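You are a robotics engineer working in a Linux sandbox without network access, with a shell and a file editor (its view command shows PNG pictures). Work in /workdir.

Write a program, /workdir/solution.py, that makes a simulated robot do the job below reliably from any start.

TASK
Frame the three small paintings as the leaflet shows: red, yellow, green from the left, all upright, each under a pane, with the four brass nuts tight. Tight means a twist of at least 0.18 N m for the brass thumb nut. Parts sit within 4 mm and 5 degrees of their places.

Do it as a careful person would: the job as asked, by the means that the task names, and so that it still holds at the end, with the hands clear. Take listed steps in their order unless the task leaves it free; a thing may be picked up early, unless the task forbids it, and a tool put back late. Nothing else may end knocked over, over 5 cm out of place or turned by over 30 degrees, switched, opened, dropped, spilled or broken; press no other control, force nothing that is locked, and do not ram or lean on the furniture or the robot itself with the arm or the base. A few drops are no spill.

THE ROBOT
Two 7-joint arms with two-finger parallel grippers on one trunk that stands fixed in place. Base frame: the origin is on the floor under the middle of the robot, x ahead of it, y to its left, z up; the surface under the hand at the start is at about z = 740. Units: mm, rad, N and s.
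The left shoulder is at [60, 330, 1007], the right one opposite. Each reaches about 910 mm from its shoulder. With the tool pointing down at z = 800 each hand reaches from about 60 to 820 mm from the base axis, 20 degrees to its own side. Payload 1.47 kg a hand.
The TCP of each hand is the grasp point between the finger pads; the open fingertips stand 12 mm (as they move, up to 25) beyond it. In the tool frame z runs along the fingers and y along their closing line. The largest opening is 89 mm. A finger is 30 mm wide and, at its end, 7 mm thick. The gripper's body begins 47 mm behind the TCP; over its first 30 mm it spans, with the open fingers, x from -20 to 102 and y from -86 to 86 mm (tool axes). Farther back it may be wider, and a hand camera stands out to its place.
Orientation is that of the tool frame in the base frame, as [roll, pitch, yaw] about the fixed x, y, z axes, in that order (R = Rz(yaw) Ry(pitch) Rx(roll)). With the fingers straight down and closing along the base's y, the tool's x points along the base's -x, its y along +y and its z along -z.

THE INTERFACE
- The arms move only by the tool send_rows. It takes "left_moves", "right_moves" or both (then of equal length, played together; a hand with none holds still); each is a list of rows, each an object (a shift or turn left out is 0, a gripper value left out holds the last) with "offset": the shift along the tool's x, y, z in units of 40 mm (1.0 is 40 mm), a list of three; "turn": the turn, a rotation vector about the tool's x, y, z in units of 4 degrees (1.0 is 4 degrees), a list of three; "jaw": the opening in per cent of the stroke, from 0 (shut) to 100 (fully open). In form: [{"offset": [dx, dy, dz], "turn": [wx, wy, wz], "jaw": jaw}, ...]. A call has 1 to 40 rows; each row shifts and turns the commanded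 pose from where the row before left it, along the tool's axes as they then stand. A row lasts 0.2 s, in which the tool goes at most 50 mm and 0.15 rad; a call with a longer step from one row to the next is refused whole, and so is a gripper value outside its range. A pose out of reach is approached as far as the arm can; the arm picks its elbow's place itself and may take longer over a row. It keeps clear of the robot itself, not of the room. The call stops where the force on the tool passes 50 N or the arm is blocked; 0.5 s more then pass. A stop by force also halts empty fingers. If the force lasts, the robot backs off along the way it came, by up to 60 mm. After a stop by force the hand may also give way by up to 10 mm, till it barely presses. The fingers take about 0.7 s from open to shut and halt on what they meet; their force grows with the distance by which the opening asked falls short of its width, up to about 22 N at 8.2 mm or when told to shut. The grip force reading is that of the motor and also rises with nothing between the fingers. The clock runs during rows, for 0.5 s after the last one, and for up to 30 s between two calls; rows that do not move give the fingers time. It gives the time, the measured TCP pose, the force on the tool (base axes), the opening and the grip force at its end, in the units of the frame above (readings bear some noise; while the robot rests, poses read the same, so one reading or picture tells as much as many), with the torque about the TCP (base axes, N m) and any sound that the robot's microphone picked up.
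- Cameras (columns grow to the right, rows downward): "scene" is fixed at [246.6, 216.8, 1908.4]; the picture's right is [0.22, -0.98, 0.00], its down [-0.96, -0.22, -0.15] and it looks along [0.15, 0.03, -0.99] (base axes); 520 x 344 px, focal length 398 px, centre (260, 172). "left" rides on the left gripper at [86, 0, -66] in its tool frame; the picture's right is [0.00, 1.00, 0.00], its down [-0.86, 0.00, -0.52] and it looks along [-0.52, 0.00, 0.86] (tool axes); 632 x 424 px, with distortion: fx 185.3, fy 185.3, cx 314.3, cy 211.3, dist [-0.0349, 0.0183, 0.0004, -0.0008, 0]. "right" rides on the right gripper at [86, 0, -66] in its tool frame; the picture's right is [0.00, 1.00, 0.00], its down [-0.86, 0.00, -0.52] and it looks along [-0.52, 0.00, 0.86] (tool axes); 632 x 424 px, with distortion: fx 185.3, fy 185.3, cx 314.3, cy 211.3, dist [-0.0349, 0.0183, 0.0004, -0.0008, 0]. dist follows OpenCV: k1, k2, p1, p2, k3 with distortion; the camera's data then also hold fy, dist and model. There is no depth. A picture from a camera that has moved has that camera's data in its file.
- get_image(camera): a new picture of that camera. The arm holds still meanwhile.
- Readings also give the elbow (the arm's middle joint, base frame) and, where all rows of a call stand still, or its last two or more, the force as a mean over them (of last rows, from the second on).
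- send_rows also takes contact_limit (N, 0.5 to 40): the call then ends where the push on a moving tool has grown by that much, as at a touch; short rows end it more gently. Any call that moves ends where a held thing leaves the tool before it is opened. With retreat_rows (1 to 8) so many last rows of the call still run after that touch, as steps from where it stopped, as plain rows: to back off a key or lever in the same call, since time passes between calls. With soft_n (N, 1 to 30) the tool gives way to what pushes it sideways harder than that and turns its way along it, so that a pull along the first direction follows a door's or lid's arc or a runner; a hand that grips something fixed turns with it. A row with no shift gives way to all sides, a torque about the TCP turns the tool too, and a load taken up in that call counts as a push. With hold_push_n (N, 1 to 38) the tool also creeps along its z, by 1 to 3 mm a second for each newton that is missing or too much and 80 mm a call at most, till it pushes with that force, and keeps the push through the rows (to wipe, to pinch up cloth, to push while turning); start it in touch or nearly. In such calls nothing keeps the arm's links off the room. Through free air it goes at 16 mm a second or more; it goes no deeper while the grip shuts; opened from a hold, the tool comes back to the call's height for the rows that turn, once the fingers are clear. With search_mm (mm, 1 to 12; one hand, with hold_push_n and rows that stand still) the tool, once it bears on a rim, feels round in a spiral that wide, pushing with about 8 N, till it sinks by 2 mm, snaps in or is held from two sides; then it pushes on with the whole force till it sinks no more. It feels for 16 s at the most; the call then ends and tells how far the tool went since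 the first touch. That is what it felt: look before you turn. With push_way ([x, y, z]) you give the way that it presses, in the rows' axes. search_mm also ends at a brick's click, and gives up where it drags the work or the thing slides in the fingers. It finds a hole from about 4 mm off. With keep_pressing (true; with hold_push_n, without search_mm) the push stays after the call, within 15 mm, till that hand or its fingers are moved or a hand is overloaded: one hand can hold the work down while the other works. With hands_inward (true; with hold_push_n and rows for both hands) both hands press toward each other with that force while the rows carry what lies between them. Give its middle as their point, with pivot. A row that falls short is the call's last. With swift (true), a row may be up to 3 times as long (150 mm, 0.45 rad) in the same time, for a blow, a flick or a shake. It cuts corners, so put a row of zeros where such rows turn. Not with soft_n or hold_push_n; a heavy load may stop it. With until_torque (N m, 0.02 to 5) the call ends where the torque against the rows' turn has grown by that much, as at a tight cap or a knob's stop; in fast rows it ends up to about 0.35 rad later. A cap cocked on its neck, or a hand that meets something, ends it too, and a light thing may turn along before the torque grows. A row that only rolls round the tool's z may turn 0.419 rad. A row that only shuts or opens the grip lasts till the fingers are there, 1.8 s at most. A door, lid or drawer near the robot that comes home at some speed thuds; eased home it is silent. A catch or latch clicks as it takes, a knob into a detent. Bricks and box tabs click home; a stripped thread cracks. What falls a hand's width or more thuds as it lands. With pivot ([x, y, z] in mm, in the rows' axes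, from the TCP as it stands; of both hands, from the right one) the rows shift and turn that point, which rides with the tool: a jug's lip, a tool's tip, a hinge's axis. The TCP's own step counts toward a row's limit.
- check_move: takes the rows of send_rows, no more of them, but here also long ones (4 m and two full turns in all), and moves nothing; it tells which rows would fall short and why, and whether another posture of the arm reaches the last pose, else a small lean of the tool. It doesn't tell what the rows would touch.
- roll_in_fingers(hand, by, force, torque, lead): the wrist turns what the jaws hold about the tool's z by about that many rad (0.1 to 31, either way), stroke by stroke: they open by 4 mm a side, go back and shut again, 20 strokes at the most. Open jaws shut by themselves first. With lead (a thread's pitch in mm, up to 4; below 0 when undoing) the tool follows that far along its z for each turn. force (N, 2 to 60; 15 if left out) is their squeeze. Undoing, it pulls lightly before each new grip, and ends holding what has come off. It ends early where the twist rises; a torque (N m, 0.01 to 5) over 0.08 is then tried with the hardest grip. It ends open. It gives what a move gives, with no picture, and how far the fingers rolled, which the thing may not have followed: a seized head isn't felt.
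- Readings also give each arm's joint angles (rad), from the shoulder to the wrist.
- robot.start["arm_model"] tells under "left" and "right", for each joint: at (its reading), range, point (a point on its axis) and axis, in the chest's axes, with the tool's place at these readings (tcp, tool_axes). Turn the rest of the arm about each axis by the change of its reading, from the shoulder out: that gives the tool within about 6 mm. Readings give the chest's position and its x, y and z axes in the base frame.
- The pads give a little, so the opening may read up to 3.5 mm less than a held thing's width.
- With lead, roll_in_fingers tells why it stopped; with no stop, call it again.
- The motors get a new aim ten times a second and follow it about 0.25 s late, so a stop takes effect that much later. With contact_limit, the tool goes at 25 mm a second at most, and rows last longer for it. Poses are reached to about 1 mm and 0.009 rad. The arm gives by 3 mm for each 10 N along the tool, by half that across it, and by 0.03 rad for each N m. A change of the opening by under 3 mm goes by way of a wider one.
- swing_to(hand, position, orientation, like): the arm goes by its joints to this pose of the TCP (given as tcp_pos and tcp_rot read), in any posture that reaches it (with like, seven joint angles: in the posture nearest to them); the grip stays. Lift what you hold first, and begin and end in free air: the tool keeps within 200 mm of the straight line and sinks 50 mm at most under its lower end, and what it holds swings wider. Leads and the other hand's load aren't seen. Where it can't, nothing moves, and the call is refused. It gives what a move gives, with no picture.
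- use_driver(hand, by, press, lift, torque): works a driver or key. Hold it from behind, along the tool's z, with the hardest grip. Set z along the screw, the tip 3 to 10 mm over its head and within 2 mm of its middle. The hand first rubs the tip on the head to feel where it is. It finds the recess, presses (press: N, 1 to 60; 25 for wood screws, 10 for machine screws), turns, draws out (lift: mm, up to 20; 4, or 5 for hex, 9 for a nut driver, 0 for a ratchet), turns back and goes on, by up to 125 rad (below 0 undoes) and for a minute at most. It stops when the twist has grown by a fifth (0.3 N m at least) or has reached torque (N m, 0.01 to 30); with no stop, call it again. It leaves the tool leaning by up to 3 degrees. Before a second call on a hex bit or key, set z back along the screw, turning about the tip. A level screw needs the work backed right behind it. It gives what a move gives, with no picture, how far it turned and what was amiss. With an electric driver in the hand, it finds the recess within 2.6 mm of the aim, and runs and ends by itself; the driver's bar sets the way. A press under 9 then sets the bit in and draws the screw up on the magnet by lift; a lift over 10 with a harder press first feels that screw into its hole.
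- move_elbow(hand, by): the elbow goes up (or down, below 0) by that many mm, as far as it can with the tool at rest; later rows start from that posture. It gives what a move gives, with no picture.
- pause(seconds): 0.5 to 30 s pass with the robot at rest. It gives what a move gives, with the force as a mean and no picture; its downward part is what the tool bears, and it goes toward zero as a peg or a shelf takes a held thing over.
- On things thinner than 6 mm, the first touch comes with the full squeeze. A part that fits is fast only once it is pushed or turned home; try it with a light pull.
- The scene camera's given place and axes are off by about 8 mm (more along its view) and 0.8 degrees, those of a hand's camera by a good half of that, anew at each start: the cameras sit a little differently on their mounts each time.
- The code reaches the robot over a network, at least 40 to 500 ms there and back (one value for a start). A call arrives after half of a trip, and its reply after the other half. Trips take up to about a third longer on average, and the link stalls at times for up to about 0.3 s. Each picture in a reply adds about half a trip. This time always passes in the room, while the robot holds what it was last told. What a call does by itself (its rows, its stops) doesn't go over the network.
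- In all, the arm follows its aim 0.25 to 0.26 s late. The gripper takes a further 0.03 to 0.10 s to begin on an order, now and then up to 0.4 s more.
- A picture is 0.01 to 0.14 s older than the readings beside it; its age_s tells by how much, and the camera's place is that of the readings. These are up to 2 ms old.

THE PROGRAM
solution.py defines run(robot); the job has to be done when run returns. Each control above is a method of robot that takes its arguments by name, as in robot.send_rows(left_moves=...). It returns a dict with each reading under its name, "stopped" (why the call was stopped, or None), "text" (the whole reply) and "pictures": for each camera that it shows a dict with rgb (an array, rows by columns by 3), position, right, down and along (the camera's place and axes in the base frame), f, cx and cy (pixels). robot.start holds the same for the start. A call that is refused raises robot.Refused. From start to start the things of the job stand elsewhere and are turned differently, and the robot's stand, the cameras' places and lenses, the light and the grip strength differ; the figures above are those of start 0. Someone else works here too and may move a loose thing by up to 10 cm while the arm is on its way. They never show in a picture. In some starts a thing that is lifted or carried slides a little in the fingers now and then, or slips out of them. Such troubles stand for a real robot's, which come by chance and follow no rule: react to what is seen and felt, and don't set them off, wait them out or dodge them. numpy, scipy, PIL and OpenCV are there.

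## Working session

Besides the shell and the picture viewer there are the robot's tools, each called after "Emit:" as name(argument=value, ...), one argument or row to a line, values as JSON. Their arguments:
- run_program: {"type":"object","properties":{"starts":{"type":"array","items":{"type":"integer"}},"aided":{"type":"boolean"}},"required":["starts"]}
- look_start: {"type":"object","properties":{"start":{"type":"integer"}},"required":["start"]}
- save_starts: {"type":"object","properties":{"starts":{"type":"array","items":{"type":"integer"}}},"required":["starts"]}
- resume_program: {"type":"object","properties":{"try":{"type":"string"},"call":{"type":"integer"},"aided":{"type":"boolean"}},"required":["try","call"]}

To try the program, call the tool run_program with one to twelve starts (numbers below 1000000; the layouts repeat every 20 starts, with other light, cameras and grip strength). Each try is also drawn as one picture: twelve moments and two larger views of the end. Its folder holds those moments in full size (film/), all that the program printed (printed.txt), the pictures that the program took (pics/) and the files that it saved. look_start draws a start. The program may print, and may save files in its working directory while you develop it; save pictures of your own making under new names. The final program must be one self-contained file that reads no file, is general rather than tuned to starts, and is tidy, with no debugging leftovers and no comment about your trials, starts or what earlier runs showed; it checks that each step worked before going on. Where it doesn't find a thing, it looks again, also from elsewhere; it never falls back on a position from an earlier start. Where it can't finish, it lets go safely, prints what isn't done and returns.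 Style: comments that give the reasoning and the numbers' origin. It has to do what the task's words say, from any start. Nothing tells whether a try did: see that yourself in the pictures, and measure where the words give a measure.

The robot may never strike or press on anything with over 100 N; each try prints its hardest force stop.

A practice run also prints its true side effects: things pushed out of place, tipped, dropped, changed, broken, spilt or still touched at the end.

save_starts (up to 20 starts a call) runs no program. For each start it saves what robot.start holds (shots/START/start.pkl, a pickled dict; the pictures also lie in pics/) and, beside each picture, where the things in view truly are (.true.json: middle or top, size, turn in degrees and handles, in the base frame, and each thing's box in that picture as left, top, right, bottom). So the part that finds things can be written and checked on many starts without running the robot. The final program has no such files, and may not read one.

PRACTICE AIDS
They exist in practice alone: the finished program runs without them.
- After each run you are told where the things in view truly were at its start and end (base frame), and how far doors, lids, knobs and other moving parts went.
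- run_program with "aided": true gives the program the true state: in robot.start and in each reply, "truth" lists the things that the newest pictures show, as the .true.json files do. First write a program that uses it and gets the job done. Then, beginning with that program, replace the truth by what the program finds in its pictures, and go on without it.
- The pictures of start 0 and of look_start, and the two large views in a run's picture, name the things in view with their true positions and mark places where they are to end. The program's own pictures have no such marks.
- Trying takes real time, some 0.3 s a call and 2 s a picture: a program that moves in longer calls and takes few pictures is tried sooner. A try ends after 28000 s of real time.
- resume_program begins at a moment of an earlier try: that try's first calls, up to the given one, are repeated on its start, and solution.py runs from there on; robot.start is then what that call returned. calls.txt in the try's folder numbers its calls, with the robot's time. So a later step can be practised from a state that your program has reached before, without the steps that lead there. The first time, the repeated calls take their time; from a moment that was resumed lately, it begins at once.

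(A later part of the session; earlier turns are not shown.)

```bash
cd /workdir && cat src/e_hand.py src/f_room.py
```

```text
# ---------------------------------------------------------------------------
# One arm
# ---------------------------------------------------------------------------

STROKE = 88.7
SAFE = TABLE + 70            # nothing on the table is higher than a nut resting on a stud (63)
# From the arm's model: the wrist's bending joint lies behind the TCP and beside the tool's axis.
# Upper arm and forearm are cranked: their lengths from joint to joint, and their cranks in rad.
WRIST_BACK, WRIST_ASIDE = 247.0, 76.0
UPPER_ARM, FOREARM = (297.7, 0.177), (351.2, 0.223)
REACH = 636.0                # the two are 649 together; the rest is kept to correct with
WRIST_RANGE = 140.0          # the last joint ends at 175, and the elbow's swing takes up to 30 of that


def tool_pose(place, yaw, tilt=(0, 0, 0)):
    """The tool pointing down; at yaw 0 its camera is towards -x, at 180 towards +x."""
    return pose(place, yaw, tilt) @ DOWN


def finger_points(width):
    """Points on the outside of both fingers and their links, in the tool's axes."""
    tip = fingertip(width)
    return np.array([(x, side * (width / 2 + y), tip - back) for side in (-1, 1) for x in (-15, 0, 15)
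                     for y, back in ((0, 0), (7, 0), (11, 15), (22, 33), (42, 60))])


def finger_ends(width):
    """The middles of the two fingertips as they come down beside something of this width."""
    return np.array([(0, side * (width / 2 + 10), fingertip(width)) for side in (-1, 1)])


# The camera's housing and the gripper's body.
BODY_POINTS = np.array([(x, side * y, z) for side in (-1, 1)
                        for x, y, z in ((104, 24, -47), (104, 24, -90), (45, 70, -90), (-40, 70, -90))])


class Hand:
    """Every move is worked out from the measured pose, so the arm's errors do not add up."""

    def __init__(self, robot, side):
        self.robot, self.side, self.reply = robot, side, robot.start
        self.outward = 1 if side == 'left' else -1
        self.shoulder = np.array(robot.start['chest position']) + (60, 330 * self.outward, 0)
        self.camera = Camera()
        self.part = None         # what it holds ...
        self.held = None         # ... that part's pose in the tool's axes ...
        self.grip_width = None   # ... and the opening that it was gripped with

    def read(self, name):
        return self.reply[f'{self.side}_{name}']

    def tool(self):
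        tool = pose(self.read('tcp_pos'))
        tool[:3, :3] = Rotation.from_euler('xyz', self.read('tcp_rot')).as_matrix()
        return tool

    def bearing(self, tool):
        x, y, _ = apply(tool, (0, 0, -WRIST_BACK)) - self.shoulder
        return np.degrees(np.arctan2(y, x))

    def wrist(self, tool):
        """About how far the last joint is from the middle of its range at this pose."""
        return (yaw_of(tool @ DOWN) - self.bearing(tool)) % 360 - 180

    def stretch(self, tool):
        """How far the forearm's end must be from the shoulder."""
        way = apply(tool, (0, 0, -WRIST_BACK)) - self.shoulder
        along = way @ tool[:3, 2]
        return np.hypot(np.linalg.norm(way - along * tool[:3, 2]) - WRIST_ASIDE, along)

    def within_reach(self, tool):
        """The same pose, drawn towards the shoulder as far as it takes."""
        inward = unit((self.shoulder - tool[:3, 3]) * (1, 1, 0))
        for _ in range(200):
            if self.stretch(tool) <= REACH:
                break
            tool = pose(4 * inward) @ tool
        return tool

    def outline(self):
        """Points on the gripper and on what it holds, in the tool's axes."""
        points = [finger_points(self.read('width')), BODY_POINTS]
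        if self.part:
            points.append(corners(self.held, self.part.shape.solid))
        return np.vstack(points)

    def line(self, start, goal, step=45.0, unwound=None):
        """Poses from start to goal, a row apart. The yaw goes the way that the last joint can."""
        yaws = [self.bearing(tool) + 180 + self.wrist(tool) for tool in (start, goal)]
        if unwound is not None:
            yaws[0] += 360 * np.round((unwound - self.wrist(start)) / 360)
        ends = np.array([np.r_[tool[:3, 3], yaw, tilt_of(tool @ DOWN)] for tool, yaw in zip((start, goal), yaws)])
        way = ends[1] - ends[0]
        count = int(max(np.linalg.norm(way[:3]) / step, (abs(way[3]) + np.linalg.norm(way[4:])) / 8)) + 1
        return [tool_pose(at[:3], at[3], at[4:]) for at in np.linspace(*ends, count + 1)[1:]]

    def unwound_wrist(self):
        """wrist() as the arm stands; near half a turn only the joint's reading tells which way round it is."""
        wrist, joint = self.wrist(self.tool()), self.outward * np.degrees(self.read('joint angles')[6])
        return wrist + 360 * np.round((joint - wrist) / 360)

    def twist(self):
        """How far the upper arm is rolled out of the upright plane through shoulder and hand."""
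        return abs(np.degrees(self.read('joint angles')[2]))

    def untwist(self):
        """Swing the elbow back into that plane; left to drift, it runs the first joint into its stop."""
        tool = self.tool()
        x, y, height = apply(tool, (0, 0, -WRIST_BACK)) - self.shoulder
        out = np.hypot(x, y) - WRIST_ASIDE
        (upper, upper_bend), (fore, fore_bend) = UPPER_ARM, FOREARM
        span = min(np.hypot(out, height), upper + fore - 1)
        lift = np.arctan2(out, height) - np.arccos((upper ** 2 + span ** 2 - fore ** 2) / (2 * upper * span)) - upper_bend
        bend = np.arccos((span ** 2 - upper ** 2 - fore ** 2) / (2 * upper * fore)) + upper_bend + fore_bend
        roll = self.outward * np.radians(self.unwound_wrist())
        like = [-self.outward * np.arctan2(y, x), lift, 0, bend, 0, np.pi - lift - bend, roll]
        try:
            self.reply = self.robot.swing_to(
                hand=self.side, position=tool[:3, 3].tolist(), like=[float(angle) for angle in like],
                orientation=Rotation.from_matrix(tool[:3, :3]).as_euler('xyz').tolist())
        except self.robot.Refused:
            return               # the next journey tries again from another place
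        self.check_hold()

    def send(self, rows, **options):
        """Play rows; tells whether they were stopped."""
        for first in range(0, len(rows), 40):
            self.reply = self.robot.send_rows(**{self.side + '_moves': rows[first:first + 40]}, **options)
            if self.reply['stopped']:
                break
        self.check_hold()
        return self.reply['stopped']

    def check_hold(self):
        stopped = self.reply['stopped']
        if self.part and ('left the tool' in (stopped or '') or self.read('width') < self.grip_width - 4):
            part, self.part = self.part, None
            part.pose = self.tool() @ self.held
            part.pose = pose((*part.pose[:2, 3], TABLE + 8), yaw_of(part.pose))
            raise Trouble(f'the {part.shape.name} slipped out of the {self.side} hand')

    def follow(self, path, opening=None, rest=2):
        """Go through poses in free air. The arm creeps on for a while, hence the rows of rest."""
        rows, last = [], self.tool()
        for tool in path:
            step = inverse(last) @ tool
            rows.append({'offset': (step[:3, 3] / 40).tolist(), 'turn': (turn_of(step) / 4).tolist()})
            last = tool
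        if opening is not None:
            rows[0]['jaw'] = min(100.0, 100 * opening / STROKE)
        if self.send(rows + [{}] * rest):
            raise Trouble(f'the {self.side} hand met something on its way')
        if np.linalg.norm(self.tool()[:3, 3] - last[:3, 3]) > 15:
            raise Trouble(f'the {self.side} hand fell short of where it was sent')

    def go(self, goal, step=45.0, rest=2):
        self.follow(self.line(self.tool(), goal, step), rest=rest)

    def rise(self, by):
        if by > 0:
            self.go(pose(by * UP) @ self.tool(), step=15.0, rest=0)

    def align(self, goal, points, level, height, tries=8):
        """Correct until the points (tool axes) are all where they should be, within these two tolerances.

        Each move ends with a new error of its own, so only part of what is left is corrected.
        """
        for attempt in range(tries):
            tool = self.tool()
            miss = apply(goal, points) - apply(tool, points)
            worst = max(np.linalg.norm(miss[:, :2], axis=1).max() / level, abs(miss[:, 2].mean()) / height)
            if worst < 1 + attempt / tries:
                return
            error, gain = inverse(tool) @ goal, 0.9 if abs(miss).max() > 2.5 else 0.65
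            self.follow([tool @ pose(gain * error[:3, 3], tilt=gain * turn_of(error))], rest=1)

    def feel(self, way, force):
        """Move by way (base axes) until the push has grown by force; gives how much of it was left."""
        start, length = self.tool(), np.linalg.norm(way)
        count = int(length / (1.5 if length < 12 else 3.0)) + 1
        self.send([{'offset': (start[:3, :3].T @ way / count / 40).tolist()}] * count, contact_limit=force)
        return length - (self.tool()[:3, 3] - start[:3, 3]) @ way / length

    def jaw(self, opening):
        self.send([{'jaw': min(100.0, 100 * opening / STROKE)}])

    def release(self):
        """Open a little: the fingers are still beside the part, and maybe beside others."""
        part, self.part = self.part, None
        part.pose = self.tool() @ self.held
        self.jaw(self.grip_width + 12)

    def tips(self):
        """The height of the lowest fingertip."""
        return apply(self.tool(), finger_points(self.read('width')))[:, 2].min()

    def view(self):
        picture = self.robot.get_image(camera=self.side)['pictures'][self.side]
        return View(picture, self.camera, self.tool(), self.read('width'))
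# ---------------------------------------------------------------------------
# What is known of the table, and plans that fit into it
# ---------------------------------------------------------------------------

AREA = (180, -640), (960, 900)       # the part of the room that the hands can reach, and a little more


class Part:
    def __init__(self, shape, where):
        self.shape, self.pose = shape, where
        self.bumps = []          # where the fingertips were when they met something beside it


class Seat:
    """Where a part belongs, in the frame's axes.

    entry   the height of the part's underside at which it first meets a rim or a stud
    lean_to   the way in which it may be pushed for its neighbours to have room
    """

    def __init__(self, shape, place, yaw, entry, lean_to=(0, 0, 0)):
        self.shape, self.pose, self.entry, self.lean_to = shape, pose(place, yaw), entry, np.array(lean_to)

    def goals(self, frame):
        return [frame @ self.pose @ pose(yaw=turn) for turn in self.shape.turns]

    def holds(self, frame, where):
        """Is a part at this pose in the seat, or can it be brought in without lifting it?"""
        if self.shape is NUT:
            return apart(frame @ self.pose, where) < 4
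        # The play allows about 2 mm at the corners. A plate that hangs on its pocket's rim can be pushed in.
        leeway = (5, 5, 12) if self.shape.holds is PLATE_HOLDS else (3.5, 3.5, 2.5)
        mine = corners(where, self.shape.solid)
        return any(np.all(abs(corners(goal, self.shape.solid) - mine) < leeway) for goal in self.goals(frame))


# The leaflet's steps. Seen with the paintings upright, the frame's x runs to the right.
STEPS = [
    [Seat(shape, (k * PITCH, 0, POCKET_FLOOR), 0, FRAME_TOP) for k, shape in zip((-1, 0, 1), PAINTINGS)],
    [Seat(PANE, (k * PITCH, 0, POCKET_FLOOR + 6), 0, FRAME_TOP) for k in (-1, 0, 1)],
    [Seat(MOUNT, (0, 0, FRAME_TOP), 0, STUD_TOP)],
    [Seat(SHORT_RAIL, (k * 133, 0, MOUNT_TOP), 90, STUD_TOP, (k, 0, 0)) for k in (-1, 1)],
    [Seat(LONG_RAIL, (0, k * 60, MOUNT_TOP), 0, STUD_TOP - 7, (0, k, 0)) for k in (-1, 1)],
    [Seat(NUT, (x, y, RAIL_TOP), 0, STUD_TOP) for x, y in STUDS],
]


class Grip:
    """A way to hold a shape: the tool's pose in the part's axes."""

    def __init__(self, shape, rank, flip, lean):
        x, y, yaw, self.width = shape.holds[rank]
        self.lean = lean
        self.tool = (pose((x, y, shape.size[2] - shape.depth), yaw + flip) @ pose(tilt=(0, lean, 0))
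                     @ tool_pose(fingertip(self.width) * UP, 0))
        # A long rail's end shows in the picture only if it is the near one and lies under the camera.
        unseen_end = shape is LONG_RAIL and x * self.tool[0, 0] <= 0
        # A plate taken by its ends leaves the fingers little room, so that is the last resort.
        self.cost = 0.03 * np.hypot(x, y) + abs(lean) / 4 + 3 * unseen_end + 13 * (self.width > 70)


@functools.cache
def grips_of(shape):
    # A part may be fetched with the tool leaning, which reaches 4 mm farther for each degree.
    leans = (0, -10, 10, -20, 20) if shape.holds is PLATE_HOLDS else (0,) if shape is FRAME else (0, -10, 10)
    return [Grip(shape, *way) for way in itertools.product(range(len(shape.holds)), (0, 180), leans)]


class Move:
    """One hand takes a part to a goal: its seat, or (seat None) a place to be picked up from again."""

    def __init__(self, cost, hand=None, grip=None, goal=None, seat=None):
        self.cost, self.hand, self.grip, self.goal, self.seat = cost, hand, grip, goal, seat


def cheapest(moves):
    return min(moves, key=lambda move: move.cost, default=Move(np.inf))


def clearance(points, where, solid):
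    local = apply(inverse(where), points)
    return np.linalg.norm(np.maximum(np.maximum(solid[0] - local, local - solid[1]), 0), axis=1).min()


class Room:
    def __init__(self, hands):
        self.hands = hands
        self.frame = self.leaflet = None
        self.loose = []          # parts that were seen lying about
        self.filled = []         # seats that have their part
        self.rests = []          # level places that a part was taken from
        self.sweeps = {}         # what seat_cost has worked out for nuts
        self.sheet = self.bare = self.rim = None     # the table from above, its free cells, its outline

    def has(self, shape):
        return any(seat.shape is shape for seat in self.filled)

    def on_studs(self):
        return [seat for seat in self.filled if seat.pose[2, 3] >= FRAME_TOP]

    def covers(self, but=None):
        """The rails and nuts that are in place, as things that stand in a camera's way."""
        return [(self.frame @ seat.pose, seat.shape.solid) for seat in self.on_studs()
                if seat is not but and seat.shape is not MOUNT]

    def bare_edges(self):
        """The frame's own edges. In a filled pocket the plate's edge shows better, and would pass for the rim."""
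        outline, *pockets = FRAME.edges
        return [outline] + [pocket for pocket, seat in zip(pockets, STEPS[0]) if seat not in self.filled]

    def landmarks(self):
        """Edges that have no play on the frame: its studs, the nuts on them, and its own while they show."""
        stud = [stud_edges(RAIL_TOP if self.has(SHORT_RAIL) else MOUNT_TOP)]
        marks = [] if self.has(MOUNT) else self.bare_edges()
        for seat in STEPS[-1]:
            place = seat.pose[:3, 3]
            marks += ([edges.shifted(place) for edges in NUT.edges] if seat in self.filled
                      else [edges.shifted(place * (1, 1, 0)) for edges in stud])
        return marks

    def seat_of(self, part):
        """The seat that a loose part has got into by itself, or without all having gone to plan."""
        return next((seat for step in STEPS for seat in step if seat.shape is part.shape
                     and seat not in self.filled and seat.holds(self.frame, part.pose)), None)

    def is_built_in(self, shape, where):
        """Is what looks like a loose part there one that is in its place already?"""
        middle = apply(where, [shape.size[2] / 2 * UP])
        return any(clearance(middle, self.frame @ seat.pose, seat.shape.solid) < 2
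                   for seat in self.filled if seat.shape.colour == shape.colour)

    def frame_solids(self):
        top = max([FRAME_TOP] + [seat.pose[2, 3] + seat.shape.size[2] for seat in self.filled])
        return [box(290, 144, 0, top)] + [box(6, 6, 0, STUD_TOP, x, y) for x, y in STUDS]

    def clear_of_furniture(self, points):
        """Clear of the leaflet, and of the robot's stand with the feet of the arms?"""
        if self.leaflet is not None and clearance(points, self.leaflet, LEAFLET + [[-10, 0, 0], [0, 0, 0]]) == 0:
            return False
        return points[:, 0].min() > 135

    def pose_cost(self, hand, tool, width):
        """Infinite if the hand cannot work at this pose; above zero near its limits."""
        stretch = max(hand.stretch(tool), hand.stretch(pose(50 * UP) @ tool))
        wrist = abs(hand.wrist(tool)) + lean_of(tool @ DOWN) * 0.7
        if stretch > REACH or wrist > WRIST_RANGE:
            return np.inf
        if not self.clear_of_furniture(apply(tool, np.vstack([finger_points(width + 14), BODY_POINTS]))):
            return np.inf
        return max(0, stretch - REACH + 12) / 6 + max(0, wrist - 100) / 20

    def grip_cost(self, hand, part, where, grip):
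        """The same for gripping a part at `where`, with the room that the fingers have there."""
        tool = where @ grip.tool
        cost = grip.cost + self.pose_cost(hand, tool, grip.width)
        if np.isinf(cost):
            return cost
        points = apply(tool, np.vstack([finger_points(grip.width + 14), BODY_POINTS]))
        others = [(other.pose, other.shape.solid) for other in self.loose if other is not part]
        others += [(self.frame, solid) for solid in self.frame_solids()]
        gap = min(clearance(points, *other) for other in others)
        tips = apply(tool, finger_ends(grip.width))
        cost += sum(8 * ramp(np.linalg.norm(tips[:, None] - bump, axis=2).min(), 45, 15) for bump in part.bumps)
        return cost + max(0, 6 - gap) * 1.5 + max(0, TABLE - points[:, 2].min())

    def seat_cost(self, hand, goal, grip, shape):
        """The same for putting a part into its seat; a nut is turned there in strokes of 140 degrees."""
        tool = goal @ grip.tool
        if shape is not NUT:
            return self.pose_cost(hand, tool, grip.width)
        key = hand, tuple(tool.round(3).flat)        # a nut's many grips and turns come to a few tool poses
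        if key not in self.sweeps:
            sweep = (self.pose_cost(hand, tool @ pose(yaw=turn), grip.width) for turn in range(0, 141, 20))
            self.sweeps[key] = max(sweep) if hand.wrist(tool) > 0 else np.inf
        return self.sweeps[key]

    def seat_costs(self, seat, frame):
        """For each hand and grip the best way to seat the part."""
        return [cheapest(Move(self.seat_cost(hand, goal, grip, seat.shape), hand, grip, goal, seat)
                         for goal in seat.goals(frame))
                for hand in self.hands for grip in grips_of(seat.shape) if not grip.lean]

    def moves_from(self, part, where, endings):
        for end in endings:
            if np.isfinite(end.cost):
                yield Move(end.cost + self.grip_cost(end.hand, part, where, end.grip),
                           end.hand, end.grip, end.goal, end.seat)

    def direct(self, part, seat):
        return cheapest(self.moves_from(part, part.pose, self.seat_costs(seat, self.frame)))

    def free_cells(self, but=None):
        free = self.bare.copy()
        for where, solid in [(part.pose, part.shape.solid) for part in self.loose if part is not but]:
            free[self.sheet.polygon(corners(where, solid + [[-6], [6]]))] = 0
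        return free

    def resting_places(self, part, keep_free):
        """Level poses at which the part can be put down, the nearest to both arms first."""
        free = self.free_cells(but=part)
        free[self.sheet.polygon(corners(self.frame, FRAME.solid + [[-12], [12]]))] = 0
        if keep_free is not None:
            free[self.sheet.polygon(keep_free)] = 0
        length, width, _ = part.shape.size
        # The fingers need 16 mm on the two sides that they hold; elsewhere 6 will do.
        length, width = (length + 32, width + 12) if part.shape.holds[0][2] else (length + 12, width + 32)
        places = []
        for yaw in range(0, 180, 30):
            score, _ = self.sheet.match([free], lambda x, y: 1.0 * within(x, y, length, width),
                                        np.hypot(length, width) / 2, [yaw])
            # The middle of a free patch is safer than its edge, so the patches are thinned first.
            fits = (score > 0.999).astype(np.uint8)
            depth = cv2.distanceTransform(fits, cv2.DIST_L2, 3)
            fits = (depth > 0) & (depth >= np.minimum(cv2.dilate(depth, np.ones((9, 9), np.uint8)), 4))
            _, first = np.unique(self.sheet.points[fits] // 24, axis=0, return_index=True)
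            places += [pose(point, yaw) for point in self.sheet.points[fits][first]]
        if keep_free is None:
            places += [rest.pose for rest in self.rests if np.array_equal(rest.shape.size[:2], part.shape.size[:2])
                       and all(apart(rest.pose, other.pose) > 70 for other in self.loose)]
        middle = pose((470, 0, 0))
        return sorted(places, key=lambda where: apart(where, middle) + 0.3 * apart(where, part.pose))

    def by_way_of_table(self, part, seat, starts=None, keep_free=None):
        """The best move to a resting place from which the part can then be seated.

        starts limits the hands and grips, as for a part that is already held.
        """
        starts = starts or [Move(self.grip_cost(hand, part, part.pose, grip), hand, grip)
                            for hand in self.hands for grip in grips_of(part.shape)]
        starts = sorted((move for move in starts if np.isfinite(move.cost)), key=lambda move: move.cost)[:8]
        endings = self.seat_costs(seat, self.frame) if seat else []
        found = []
        for place in self.resting_places(part, keep_free):
            for where in (place, place @ pose(yaw=180)):
                move = cheapest(Move(start.cost + self.grip_cost(start.hand, part, where, start.grip),
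                                     start.hand, start.grip, where) for start in starts)
                if seat and np.isfinite(move.cost):
                    move.cost += cheapest(self.moves_from(part, where, endings)).cost
                if np.isfinite(move.cost):
                    found.append(move)
            if len(found) > 24:
                break
        return cheapest(found)

    def plan(self, part, seat):
        move = self.direct(part, seat)
        if move.cost > 12:
            detour = self.by_way_of_table(part, seat)
            detour.cost += 12
            move = cheapest([move, detour])
        return move

    def workable(self, frame):
        """Can every empty seat be reached if the frame lies there? The nuts' are the hardest."""
        seats = [seat for step in STEPS[::-1] for seat in step if seat not in self.filled]
        return all(np.isfinite(cheapest(self.seat_costs(seat, frame)).cost) for seat in seats)

    def frame_shift(self):
        """The shortest slide of the frame over the bare table that makes it workable.

        Gives the shift, the corners of the ground that it sweeps, and the loose parts in the way.
        """
        free = self.bare.copy()
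        # Beside a part the table was hidden from the cameras for some 15 mm.
        for where, solid in [(part.pose, part.shape.solid) for part in self.loose] + [(self.frame, FRAME.solid)]:
            free[self.sheet.polygon(corners(where, solid + [[-16], [16]]))] = 1
        # It may overhang the table's edge by a little.
        free[self.sheet.polygon(widened(self.rim, 25)) & ~self.sheet.polygon(widened(self.rim, -8))] = 1
        options = []
        for shift in itertools.product(range(-130, 41, 10), range(-100, 101, 10), [0]):
            solid = FRAME.solid + [[-5], [5]]
            swept = np.vstack([corners(self.frame, solid), corners(pose(shift) @ self.frame, solid)])
            cells = self.sheet.polygon(swept)
            if np.count_nonzero(cells & (free == 0)) < 12:
                blocking = [part for part in self.loose
                            if (cells & self.sheet.polygon(corners(part.pose, part.shape.solid))).any()]
                options.append((np.linalg.norm(shift) + 80 * len(blocking), np.array(shift, float), swept, blocking))
        for _, shift, swept, blocking in sorted(options, key=lambda option: option[0]):
            # 5 mm short of the aim must do too, for the frame gives a little in the fingers.
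            if shift.any() and self.workable(pose(shift - 5 * unit(shift)) @ self.frame):
                return shift, swept, blocking
        raise Trouble('there is no place for the frame at which the hands reach all of it')


def widened(outline, by):
    """A convex outline with its corners moved out along both axes."""
    return outline + by * np.sign(outline - (outline.min(0) + outline.max(0)) / 2)
```

```bash
cd /workdir && cat src/g_scout.py
```

```text
# ---------------------------------------------------------------------------
# Going about and looking
# ---------------------------------------------------------------------------

def measure(shape, views, guess, screens):
    """The pose of a part near a rough one. Rails and nuts may lie aslant on a tray's rim."""
    tilts = [(0, 0, 0)]
    if shape.colour in ('wood', 'brass'):
        tilts += [(-20, 0, 0), (20, 0, 0)] + [(0, -20, 0), (0, 20, 0)] * (shape is NUT)
    middle, best = pose(shape.size[2] / 2 * UP), None
    for rise, tilt in itertools.product((0, -7, 7), tilts):
        start = pose(rise * UP) @ guess @ middle @ pose(tilt=tilt) @ inverse(middle)
        fit = refine([Fit(shape.edges, start, LOOSE, screens)], views, (9, 6, 4, 2.5, 1.5, 1.0))
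        if best is None or fit.support > best.support:
            best = fit
        if best.support > 0.88:
            break
    return best


def measure_held(shape, view, held, screens):
    """The pose of a part that was at `held` in the tool's axes, but may have slid since."""
    # Between the pads it can slide along x and z and turn about y; little else.
    turn = abs(held[:3, :3].T)
    belief = np.r_[turn @ (1.5, 0.3, 0.5), turn @ (0.7, 2, 0.7)]
    # The long edges agree wherever it has slid to, so the fit is begun at several places. Each try has
    # a handicap, for a wider search finds some more edges by chance.
    tries = [(0.05 * (x != 0), x, 1, (2.5, 2, 1.5, 1.0)) for x in (0, -3, 3, -6, 6, -9, 9)]
    tries.append((0.15, 0, 3, (10, 7, 4, 2.5, 1.5, 1.0)))
    fits = [(handicap, refine([Fit(shape.edges, view.tool @ pose((x, 0, 0)) @ held, belief * looseness, screens)],
                              [view], radii)) for handicap, x, looseness, radii in tries]
    return max(fits, key=lambda item: item[1].support - item[0])[1]


def stood_upright(where, views):
    """The painting's pose with its y towards the top. All three show a pale plant whose leaves rise from the stem."""
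    x, y = np.meshgrid(np.arange(-20.0, 21), np.arange(-32.0, 33))
    points, rising = apply(where, np.dstack([x, y, np.full_like(x, 6)])), 0.0
    for view in views:
        seen = cv2.erode(view.sees(points).astype(np.uint8), np.ones((5, 5), np.uint8))
        pale = cv2.GaussianBlur(log_colour(sample(view.image, view.project(points))[..., 2]), (0, 0), 1)
        upwards, across = np.gradient(pale)
        # Right of the stem, the edges of a rising leaf have slopes of opposite signs; left of it, of the same.
        rising -= (np.clip(x / 6, -1, 1) * upwards * across * seen * seen[::-1]).sum()
    return where if rising > 0 else where @ pose(yaw=180)


class Scout:
    """Moves the hands over the table and keeps the Room up to date."""

    def __init__(self, robot):
        self.robot = robot
        self.hands = self.left, self.right = Hand(robot, 'left'), Hand(robot, 'right')
        self.room = Room(self.hands)

    # -- getting about --

    def travel(self, hand, goal, opening=None):
        """Only one arm is over the work at a time."""
        self.park(self.other(hand))
        self.move(hand, goal, opening)

    def move(self, hand, goal, opening):
        """Up to a safe height, across, and down to the goal; if need be by a way nearer to the robot."""
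        outline = np.vstack([hand.outline(), finger_points(opening or hand.read('width'))])

        def lack(tool):
            return max(0.0, SAFE - apply(tool, outline)[:, 2].min())

        def raised(tool):
            return pose(lack(tool) * UP) @ tool

        def drawn_back(tool, by):
            return pose((-np.clip(tool[0, 3] - 380, 0, by), 0, 0)) @ tool

        if hand.twist() > 26 and apart(hand.tool(), goal) > 80:
            # A swing may dip by 50 mm on its way, and the end of a held rail by some more.
            hand.rise(lack(pose(-65 * UP) @ hand.tool()))
            hand.untwist()
        elif lack(hand.tool()) > 4:
            hand.rise(lack(hand.tool()))
        start, end, routes = hand.tool(), raised(goal), []
        for by in (0, 40, 80, 130, 190, 260):
            stations = [drawn_back(start, by), drawn_back(end, by), end] if by else [end]
            path = hand.line(start, stations[0], unwound=hand.unwound_wrist())
            for a, b in zip(stations, stations[1:]):
                path += hand.line(a, b)
            path = [raised(tool) for tool in path]
            routes.append((sum(not self.room.clear_of_furniture(apply(tool, outline)) for tool in path), by, path))
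            if routes[-1][0] == 0:
                break
        hand.follow(min(routes)[2], opening, rest=0 if lack(goal) else 2)
        if lack(goal):
            # A long move can end 5 mm off, so the way down is a move of its own.
            hand.go(goal, step=25.0)

    def park(self, hand):
        place = tool_pose((330, 560 * hand.outward, 980), 180)
        if apart(hand.tool(), place) > 30:
            self.move(hand, place, None if hand.part else STROKE)

    def other(self, hand):
        return self.right if hand is self.left else self.left

    def nearest_hand(self, where):
        return min(self.hands, key=lambda hand: np.linalg.norm(where[:3, 3] - hand.shoulder))

    def look(self, hand, tool):
        """A picture from as near to this pose as the arm's reach and the leaflet allow."""
        outline = hand.outline() if hand.part else np.vstack([finger_points(STROKE), BODY_POINTS])
        tool = hand.within_reach(pose(max(0.0, SAFE - apply(tool, outline)[:, 2].min()) * UP) @ tool)
        way = (tool[:3, 3] - hand.shoulder) * (1, 1, 0)
        tool = pose(unit(way) * max(0.0, 190 - np.linalg.norm(way))) @ tool      # the elbow bends no further
        while tool[0, 3] > 400 and not self.room.clear_of_furniture(apply(tool, outline)):
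            tool = pose((-10, 0, 0)) @ tool
        excess = hand.wrist(tool) - np.clip(hand.wrist(tool), -WRIST_RANGE, WRIST_RANGE)
        self.travel(hand, tool @ pose(yaw=excess), None if hand.part else STROKE)
        return hand.view()

    def look_from_both_sides(self, hand, shape, where, tool=None):
        """Two pictures 110 mm apart, from just high enough to show all of the part."""
        top = apply(where, shape.size[2] * UP)
        if tool is None:
            tool = min((tool_pose(top, yaw_of(where) + shape.view_yaw + flip) for flip in (0, 180)),
                       key=lambda tool: abs(hand.wrist(tool)))
        tool = tool_pose(top, yaw_of(tool @ DOWN))
        ahead = apply(inverse(tool), corners(where, shape.solid))[:, 0].max() * 0.45 - 45
        sides = [tool @ pose((ahead, side, -65 - 0.22 * shape.size.max())) for side in (-55, 55)]
        return [self.look(hand, side) for side in sorted(sides, key=lambda side: apart(side, hand.tool()))]

    def touch(self, hand, where, headroom=7):
        """How high above the frame's underside the surface is that is expected at this tool pose."""
        opening = 14
        self.travel(hand, pose((fingertip(opening) + headroom + 7) * UP) @ where, opening)
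        hand.align(pose((fingertip(opening) + headroom) * UP) @ where, [(0, 0, 0)], 2.0, 2.0)
        hand.feel(-(headroom + 7) * UP, 3)
        return hand.tips() - self.room.frame[2, 3]

    # -- the first look round --

    def survey(self):
        """Four pictures from high up show the whole table. Then the frame serves to check both cameras."""
        views = [self.look(hand, tool_pose((480, y, 1005), yaw)) for hand, y, yaw in (
            (self.right, -330, 270), (self.right, 20, 270), (self.left, 560, 90), (self.left, 200, 90))]
        self.map_table(views)
        _, frame = next(self.likely_places(FRAME, views, AREA, TABLE + FRAME_TOP, 3.0, 1))
        # The frame is the same both ways round; its top is taken to be the side away from the robot.
        self.room.frame = frame if frame[0, 1] > 0 else frame @ pose(yaw=180)
        self.room.leaflet = find_leaflet(views, self.room.frame)
        first_place = self.room.frame
        self.feel_height(self.left, self.calibrate(self.left, LEVEL))
        # Both arms read true to well under a millimetre, so the second may lean on the first one's result.
        self.calibrate(self.right, (0.7, 0.7, 0.01, 0.01, 0.01, 0.2))
        self.map_table(views)
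        self.room.leaflet = find_leaflet(views, first_place)
        # Long before short and paintings before nuts: the one could pass for the other.
        kit = [(painting, 1) for painting in PAINTINGS]
        for shape, count in kit + [(MOUNT, 1), (LONG_RAIL, 2), (SHORT_RAIL, 2), (NUT, 4), (PANE, 3)]:
            for _, where in self.likely_places(shape, views, AREA, shape.height, 2 if shape in (NUT, PANE) else 3, count):
                self.room.loose.append(Part(shape, stood_upright(where, views) if shape in PAINTINGS else where))

    def map_table(self, views):
        room = self.room
        room.sheet = Sheet(views, *AREA, TABLE, 2.0)
        room.bare = bare_table(room.sheet)
        count, labels, stats, _ = cv2.connectedComponentsWithStats(room.bare)
        large = np.isin(labels, [k for k in range(1, count) if stats[k, cv2.CC_STAT_AREA] > 1500])
        if not large.any():
            raise Trouble('the table is not to be seen')
        room.rim = cv2.convexHull(room.sheet.points[large][:, :2].astype(np.float32))[:, 0]

    def likely_places(self, shape, views, area, height, step, count):
        """Candidates for a shape: on the table, and not where something else is known to be."""
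        room = self.room
        # A strip of the wooden floor beside the table would pass for a rail.
        sheet = Sheet(views, *area, height, step, room.leaflet, widened(room.rim, 0 if shape.colour == 'wood' else 15))
        allowed = np.ones(sheet.points.shape[:2], bool)
        taken = [(part.pose, part.shape) for part in room.loose if part.shape is not shape]
        taken += [(room.frame @ seat.pose, seat.shape) for seat in room.filled
                  if shape is PANE or seat.shape.colour == shape.colour and shape is not MOUNT]
        for where, other in taken:
            allowed &= ~sheet.polygon(corners(where, other.solid + [[-2], [2]]))
        return candidates(shape, sheet, allowed, count)

    def calibrate(self, hand, belief):
        """Find how the camera sits on the hand, from pictures of the frame with the hand turned four ways."""
        for _ in range(3):
            centre = apply(self.room.frame, FRAME_TOP * UP)
            bearing = hand.bearing(tool_pose(centre, 0))
            inward = pose(yaw=bearing)[:3, :3] @ (0, -25, 0)
            ways = [(90, (0, 0, 0)), (150, inward), (210, (0, -25, 0)), (270, (0, 0, 0))]
            ways.sort(key=lambda way: way[0] * -np.sign(hand.unwound_wrist()))
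            views = [self.look(hand, tool_pose(centre, bearing + yaw, tilt) @ pose((-20, 0, -110))) for yaw, tilt in ways]
            hand.camera.correction = np.eye(4)
            fit = refine([Fit(FRAME.edges, self.room.frame, belief)], views, (12, 8, 6, 4, 2.5, 1.5, 1, 1), hand.camera)
            # Each picture must agree by itself, or the frame was moved in between.
            if all(support(FRAME.edges, fit.pose, view) > 0.45 for view in views) and fit.support > 0.6:
                self.room.frame = fit.pose
                return views
            hand.camera.correction = np.eye(4)
            self.search_frame(hand)
            belief = (10, 10, belief[2], 0.01, 0.01, 10)
        raise Trouble('the frame back is not to be found')

    def feel_height(self, hand, views):
        """Pictures hardly tell a lower frame from a higher camera; a touch on the frame's wall does."""
        room = self.room
        tools = [room.frame @ tool_pose((x, y, FRAME_TOP), yaw) for x, y, *_ in FRAME.holds for yaw in (0, 180)]
        tool = min(tools, key=lambda tool: hand.stretch(tool) + abs(hand.wrist(tool)))
        error = self.touch(hand, tool) - FRAME_TOP
        if abs(error) < 3:
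            fit = Fit(FRAME.edges, pose(error * UP) @ room.frame, SLIDING)
            room.frame = refine([fit], views, (4, 2.5, 1.5, 1, 1), hand.camera).pose

    # -- the frame --

    def track_frame(self, views, screens=(), leeway=0.5):
        """Correct the frame's pose by what is within 2.5 mm of where it should be; tells whether it is there.

        Mount and rails have play, so they only bear witness; the pose comes from the landmarks.
        """
        room, screens = self.room, list(screens)
        own = Fit(room.landmarks(), room.frame, (leeway, leeway, 0.01, 0.01, 0.01, 0.4 * leeway), screens)
        fits = [own] + [Fit(seat.shape.edges[:1], room.frame @ seat.pose, SEATED, screens + room.covers(but=seat))
                        for seat in room.on_studs() if seat.shape is not NUT]
        refine(fits, views, (2.5, 2.0, 1.5, 1.0))
        if sum(fit.count - 0.45 * fit.seen for fit in fits) <= 0 or own.count < max(6, 0.3 * own.seen):
            return False
        room.frame = own.pose
        return True

    def locate_frame(self, hand):
        """Measure the frame from two pictures that show all of it."""
        room = self.room
        if hand.part and hand.part.shape.size[0] > 100:      # it would hide too much
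            hand = self.other(hand)
        edges, lift = (MOUNT.edges, pose(FRAME_TOP * UP)) if room.has(MOUNT) else (room.bare_edges(), np.eye(4))
        for _ in range(3):
            views = self.look_from_both_sides(hand, FRAME, room.frame)
            rough = refine([Fit(edges, room.frame @ lift, SLIDING, room.covers())], views, (8, 6, 4, 2.5, 1.5, 1.0))
            if rough.support > 0.45:
                room.frame = rough.pose @ inverse(lift)
                if self.track_frame(views, leeway=2.0):
                    return
            self.search_frame(hand)
        raise Trouble('the frame back is not to be found')

    def search_frame(self, hand):
        """Find the frame roughly after it has been moved, looking from higher up and round about."""
        room = self.room
        shape, height = (MOUNT, MOUNT_TOP) if room.has(MOUNT) else (FRAME, FRAME_TOP)
        for aside in (0, 150, -150, 300, -300):
            centre = apply(room.frame, height * UP) + (0, aside, 0)
            view = self.look(hand, tool_pose(centre, 180) @ pose((-20, 0, -220)))
            score, where = next(self.likely_places(shape, [view], (centre - 330, centre + 330), centre[2], 3.0, 1))
            if score > 0.6:
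                yaw = yaw_of(room.frame) + (yaw_of(where) - yaw_of(room.frame) + 90) % 180 - 90
                room.frame = pose((*where[:2, 3], room.frame[2, 3]), yaw)
                return
        raise Trouble('the frame back is not to be found')

    # -- loose parts --

    def inspect(self, hand, part, tool=None):
        """Measure a part from close by; tells whether it is there, or near there."""
        shape, room = part.shape, self.room
        screens = [(other.pose, other.shape.solid) for other in room.loose
                   if other.shape.size[2] > 10 and other.shape is not shape]
        if shape is PANE:        # the sides of two that are in place would make up a third between them
            screens += [(room.frame @ seat.pose, PANE.solid) for seat in room.filled if seat.shape is PANE]

        def credible(fit):
            lowest = corners(fit.pose, shape.solid)[:, 2].min() - TABLE
            return (fit.support > shape.least and fit.count > 36 and -3 < lowest < 60 and lean_of(fit.pose) < 48
                    and not room.is_built_in(shape, fit.pose))

        for _ in range(3):
            views = self.look_from_both_sides(hand, shape, part.pose, tool)
            top, span = apply(part.pose, shape.size[2] * UP), shape.size.max() / 2 + 130
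            places = self.likely_places(shape, views, (top - span, top + span), top[2], 1.5 if span < 200 else 2.5, 4)
            guesses = sorted((where for score, where in places if score > 0.25), key=lambda where: apart(where, part.pose))
            fit = next(filter(credible, (measure(shape, views, where, screens) for where in [part.pose] + guesses[:2])), None)
            if fit is None:
                # What lies off the middle of these pictures is worth another look; what lies in it is not.
                if not guesses or apart(guesses[0], part.pose) < 25:
                    return False
                part.pose = guesses[0]
            else:
                moved, part.pose = apart(fit.pose, part.pose), fit.pose
                if moved < 25:
                    if shape in PAINTINGS:
                        part.pose = stood_upright(part.pose, views)
                    room.loose = [other for other in room.loose
                                  if other is part or other.shape is not shape or apart(other.pose, part.pose) > 20]
                    return True
            tool = None
        return False

    def search(self, shape, near):
        """Look over the table, beginning at `near`, until a loose part of this shape is found."""
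        room, tried, doubtful = self.room, [], []

        def found(where):
            if any(apart(where, other) < 25 for other in tried):
                return False
            tried.append(where)
            part = Part(shape, where)
            if self.inspect(self.nearest_hand(where), part):
                room.loose.append(part)
            return part in room.loose

        # The places overlap widely, for a pane shows only from 25 degrees or more beside the upright.
        spots = [pose((x, y, 0)) for x in (400, 620) for y in range(-420, 721, 190)]
        for spot in [near] + sorted(spots, key=lambda spot: apart(spot, near)):
            centre = np.r_[spot[:2, 3], shape.height]
            view = self.look(self.nearest_hand(spot), tool_pose(centre + (120 + shape.size.max() / 3) * UP, 180))
            for score, where in self.likely_places(shape, [view], (centre - 300, centre + 300), centre[2], 2.0, 3):
                if score > shape.likely and found(where):
                    return
                doubtful.append((score, where))
        if not any(found(where) for _, where in sorted(doubtful, key=lambda item: -item[0])[:10]):
            raise Trouble(f'no {shape.name} is to be found')
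```

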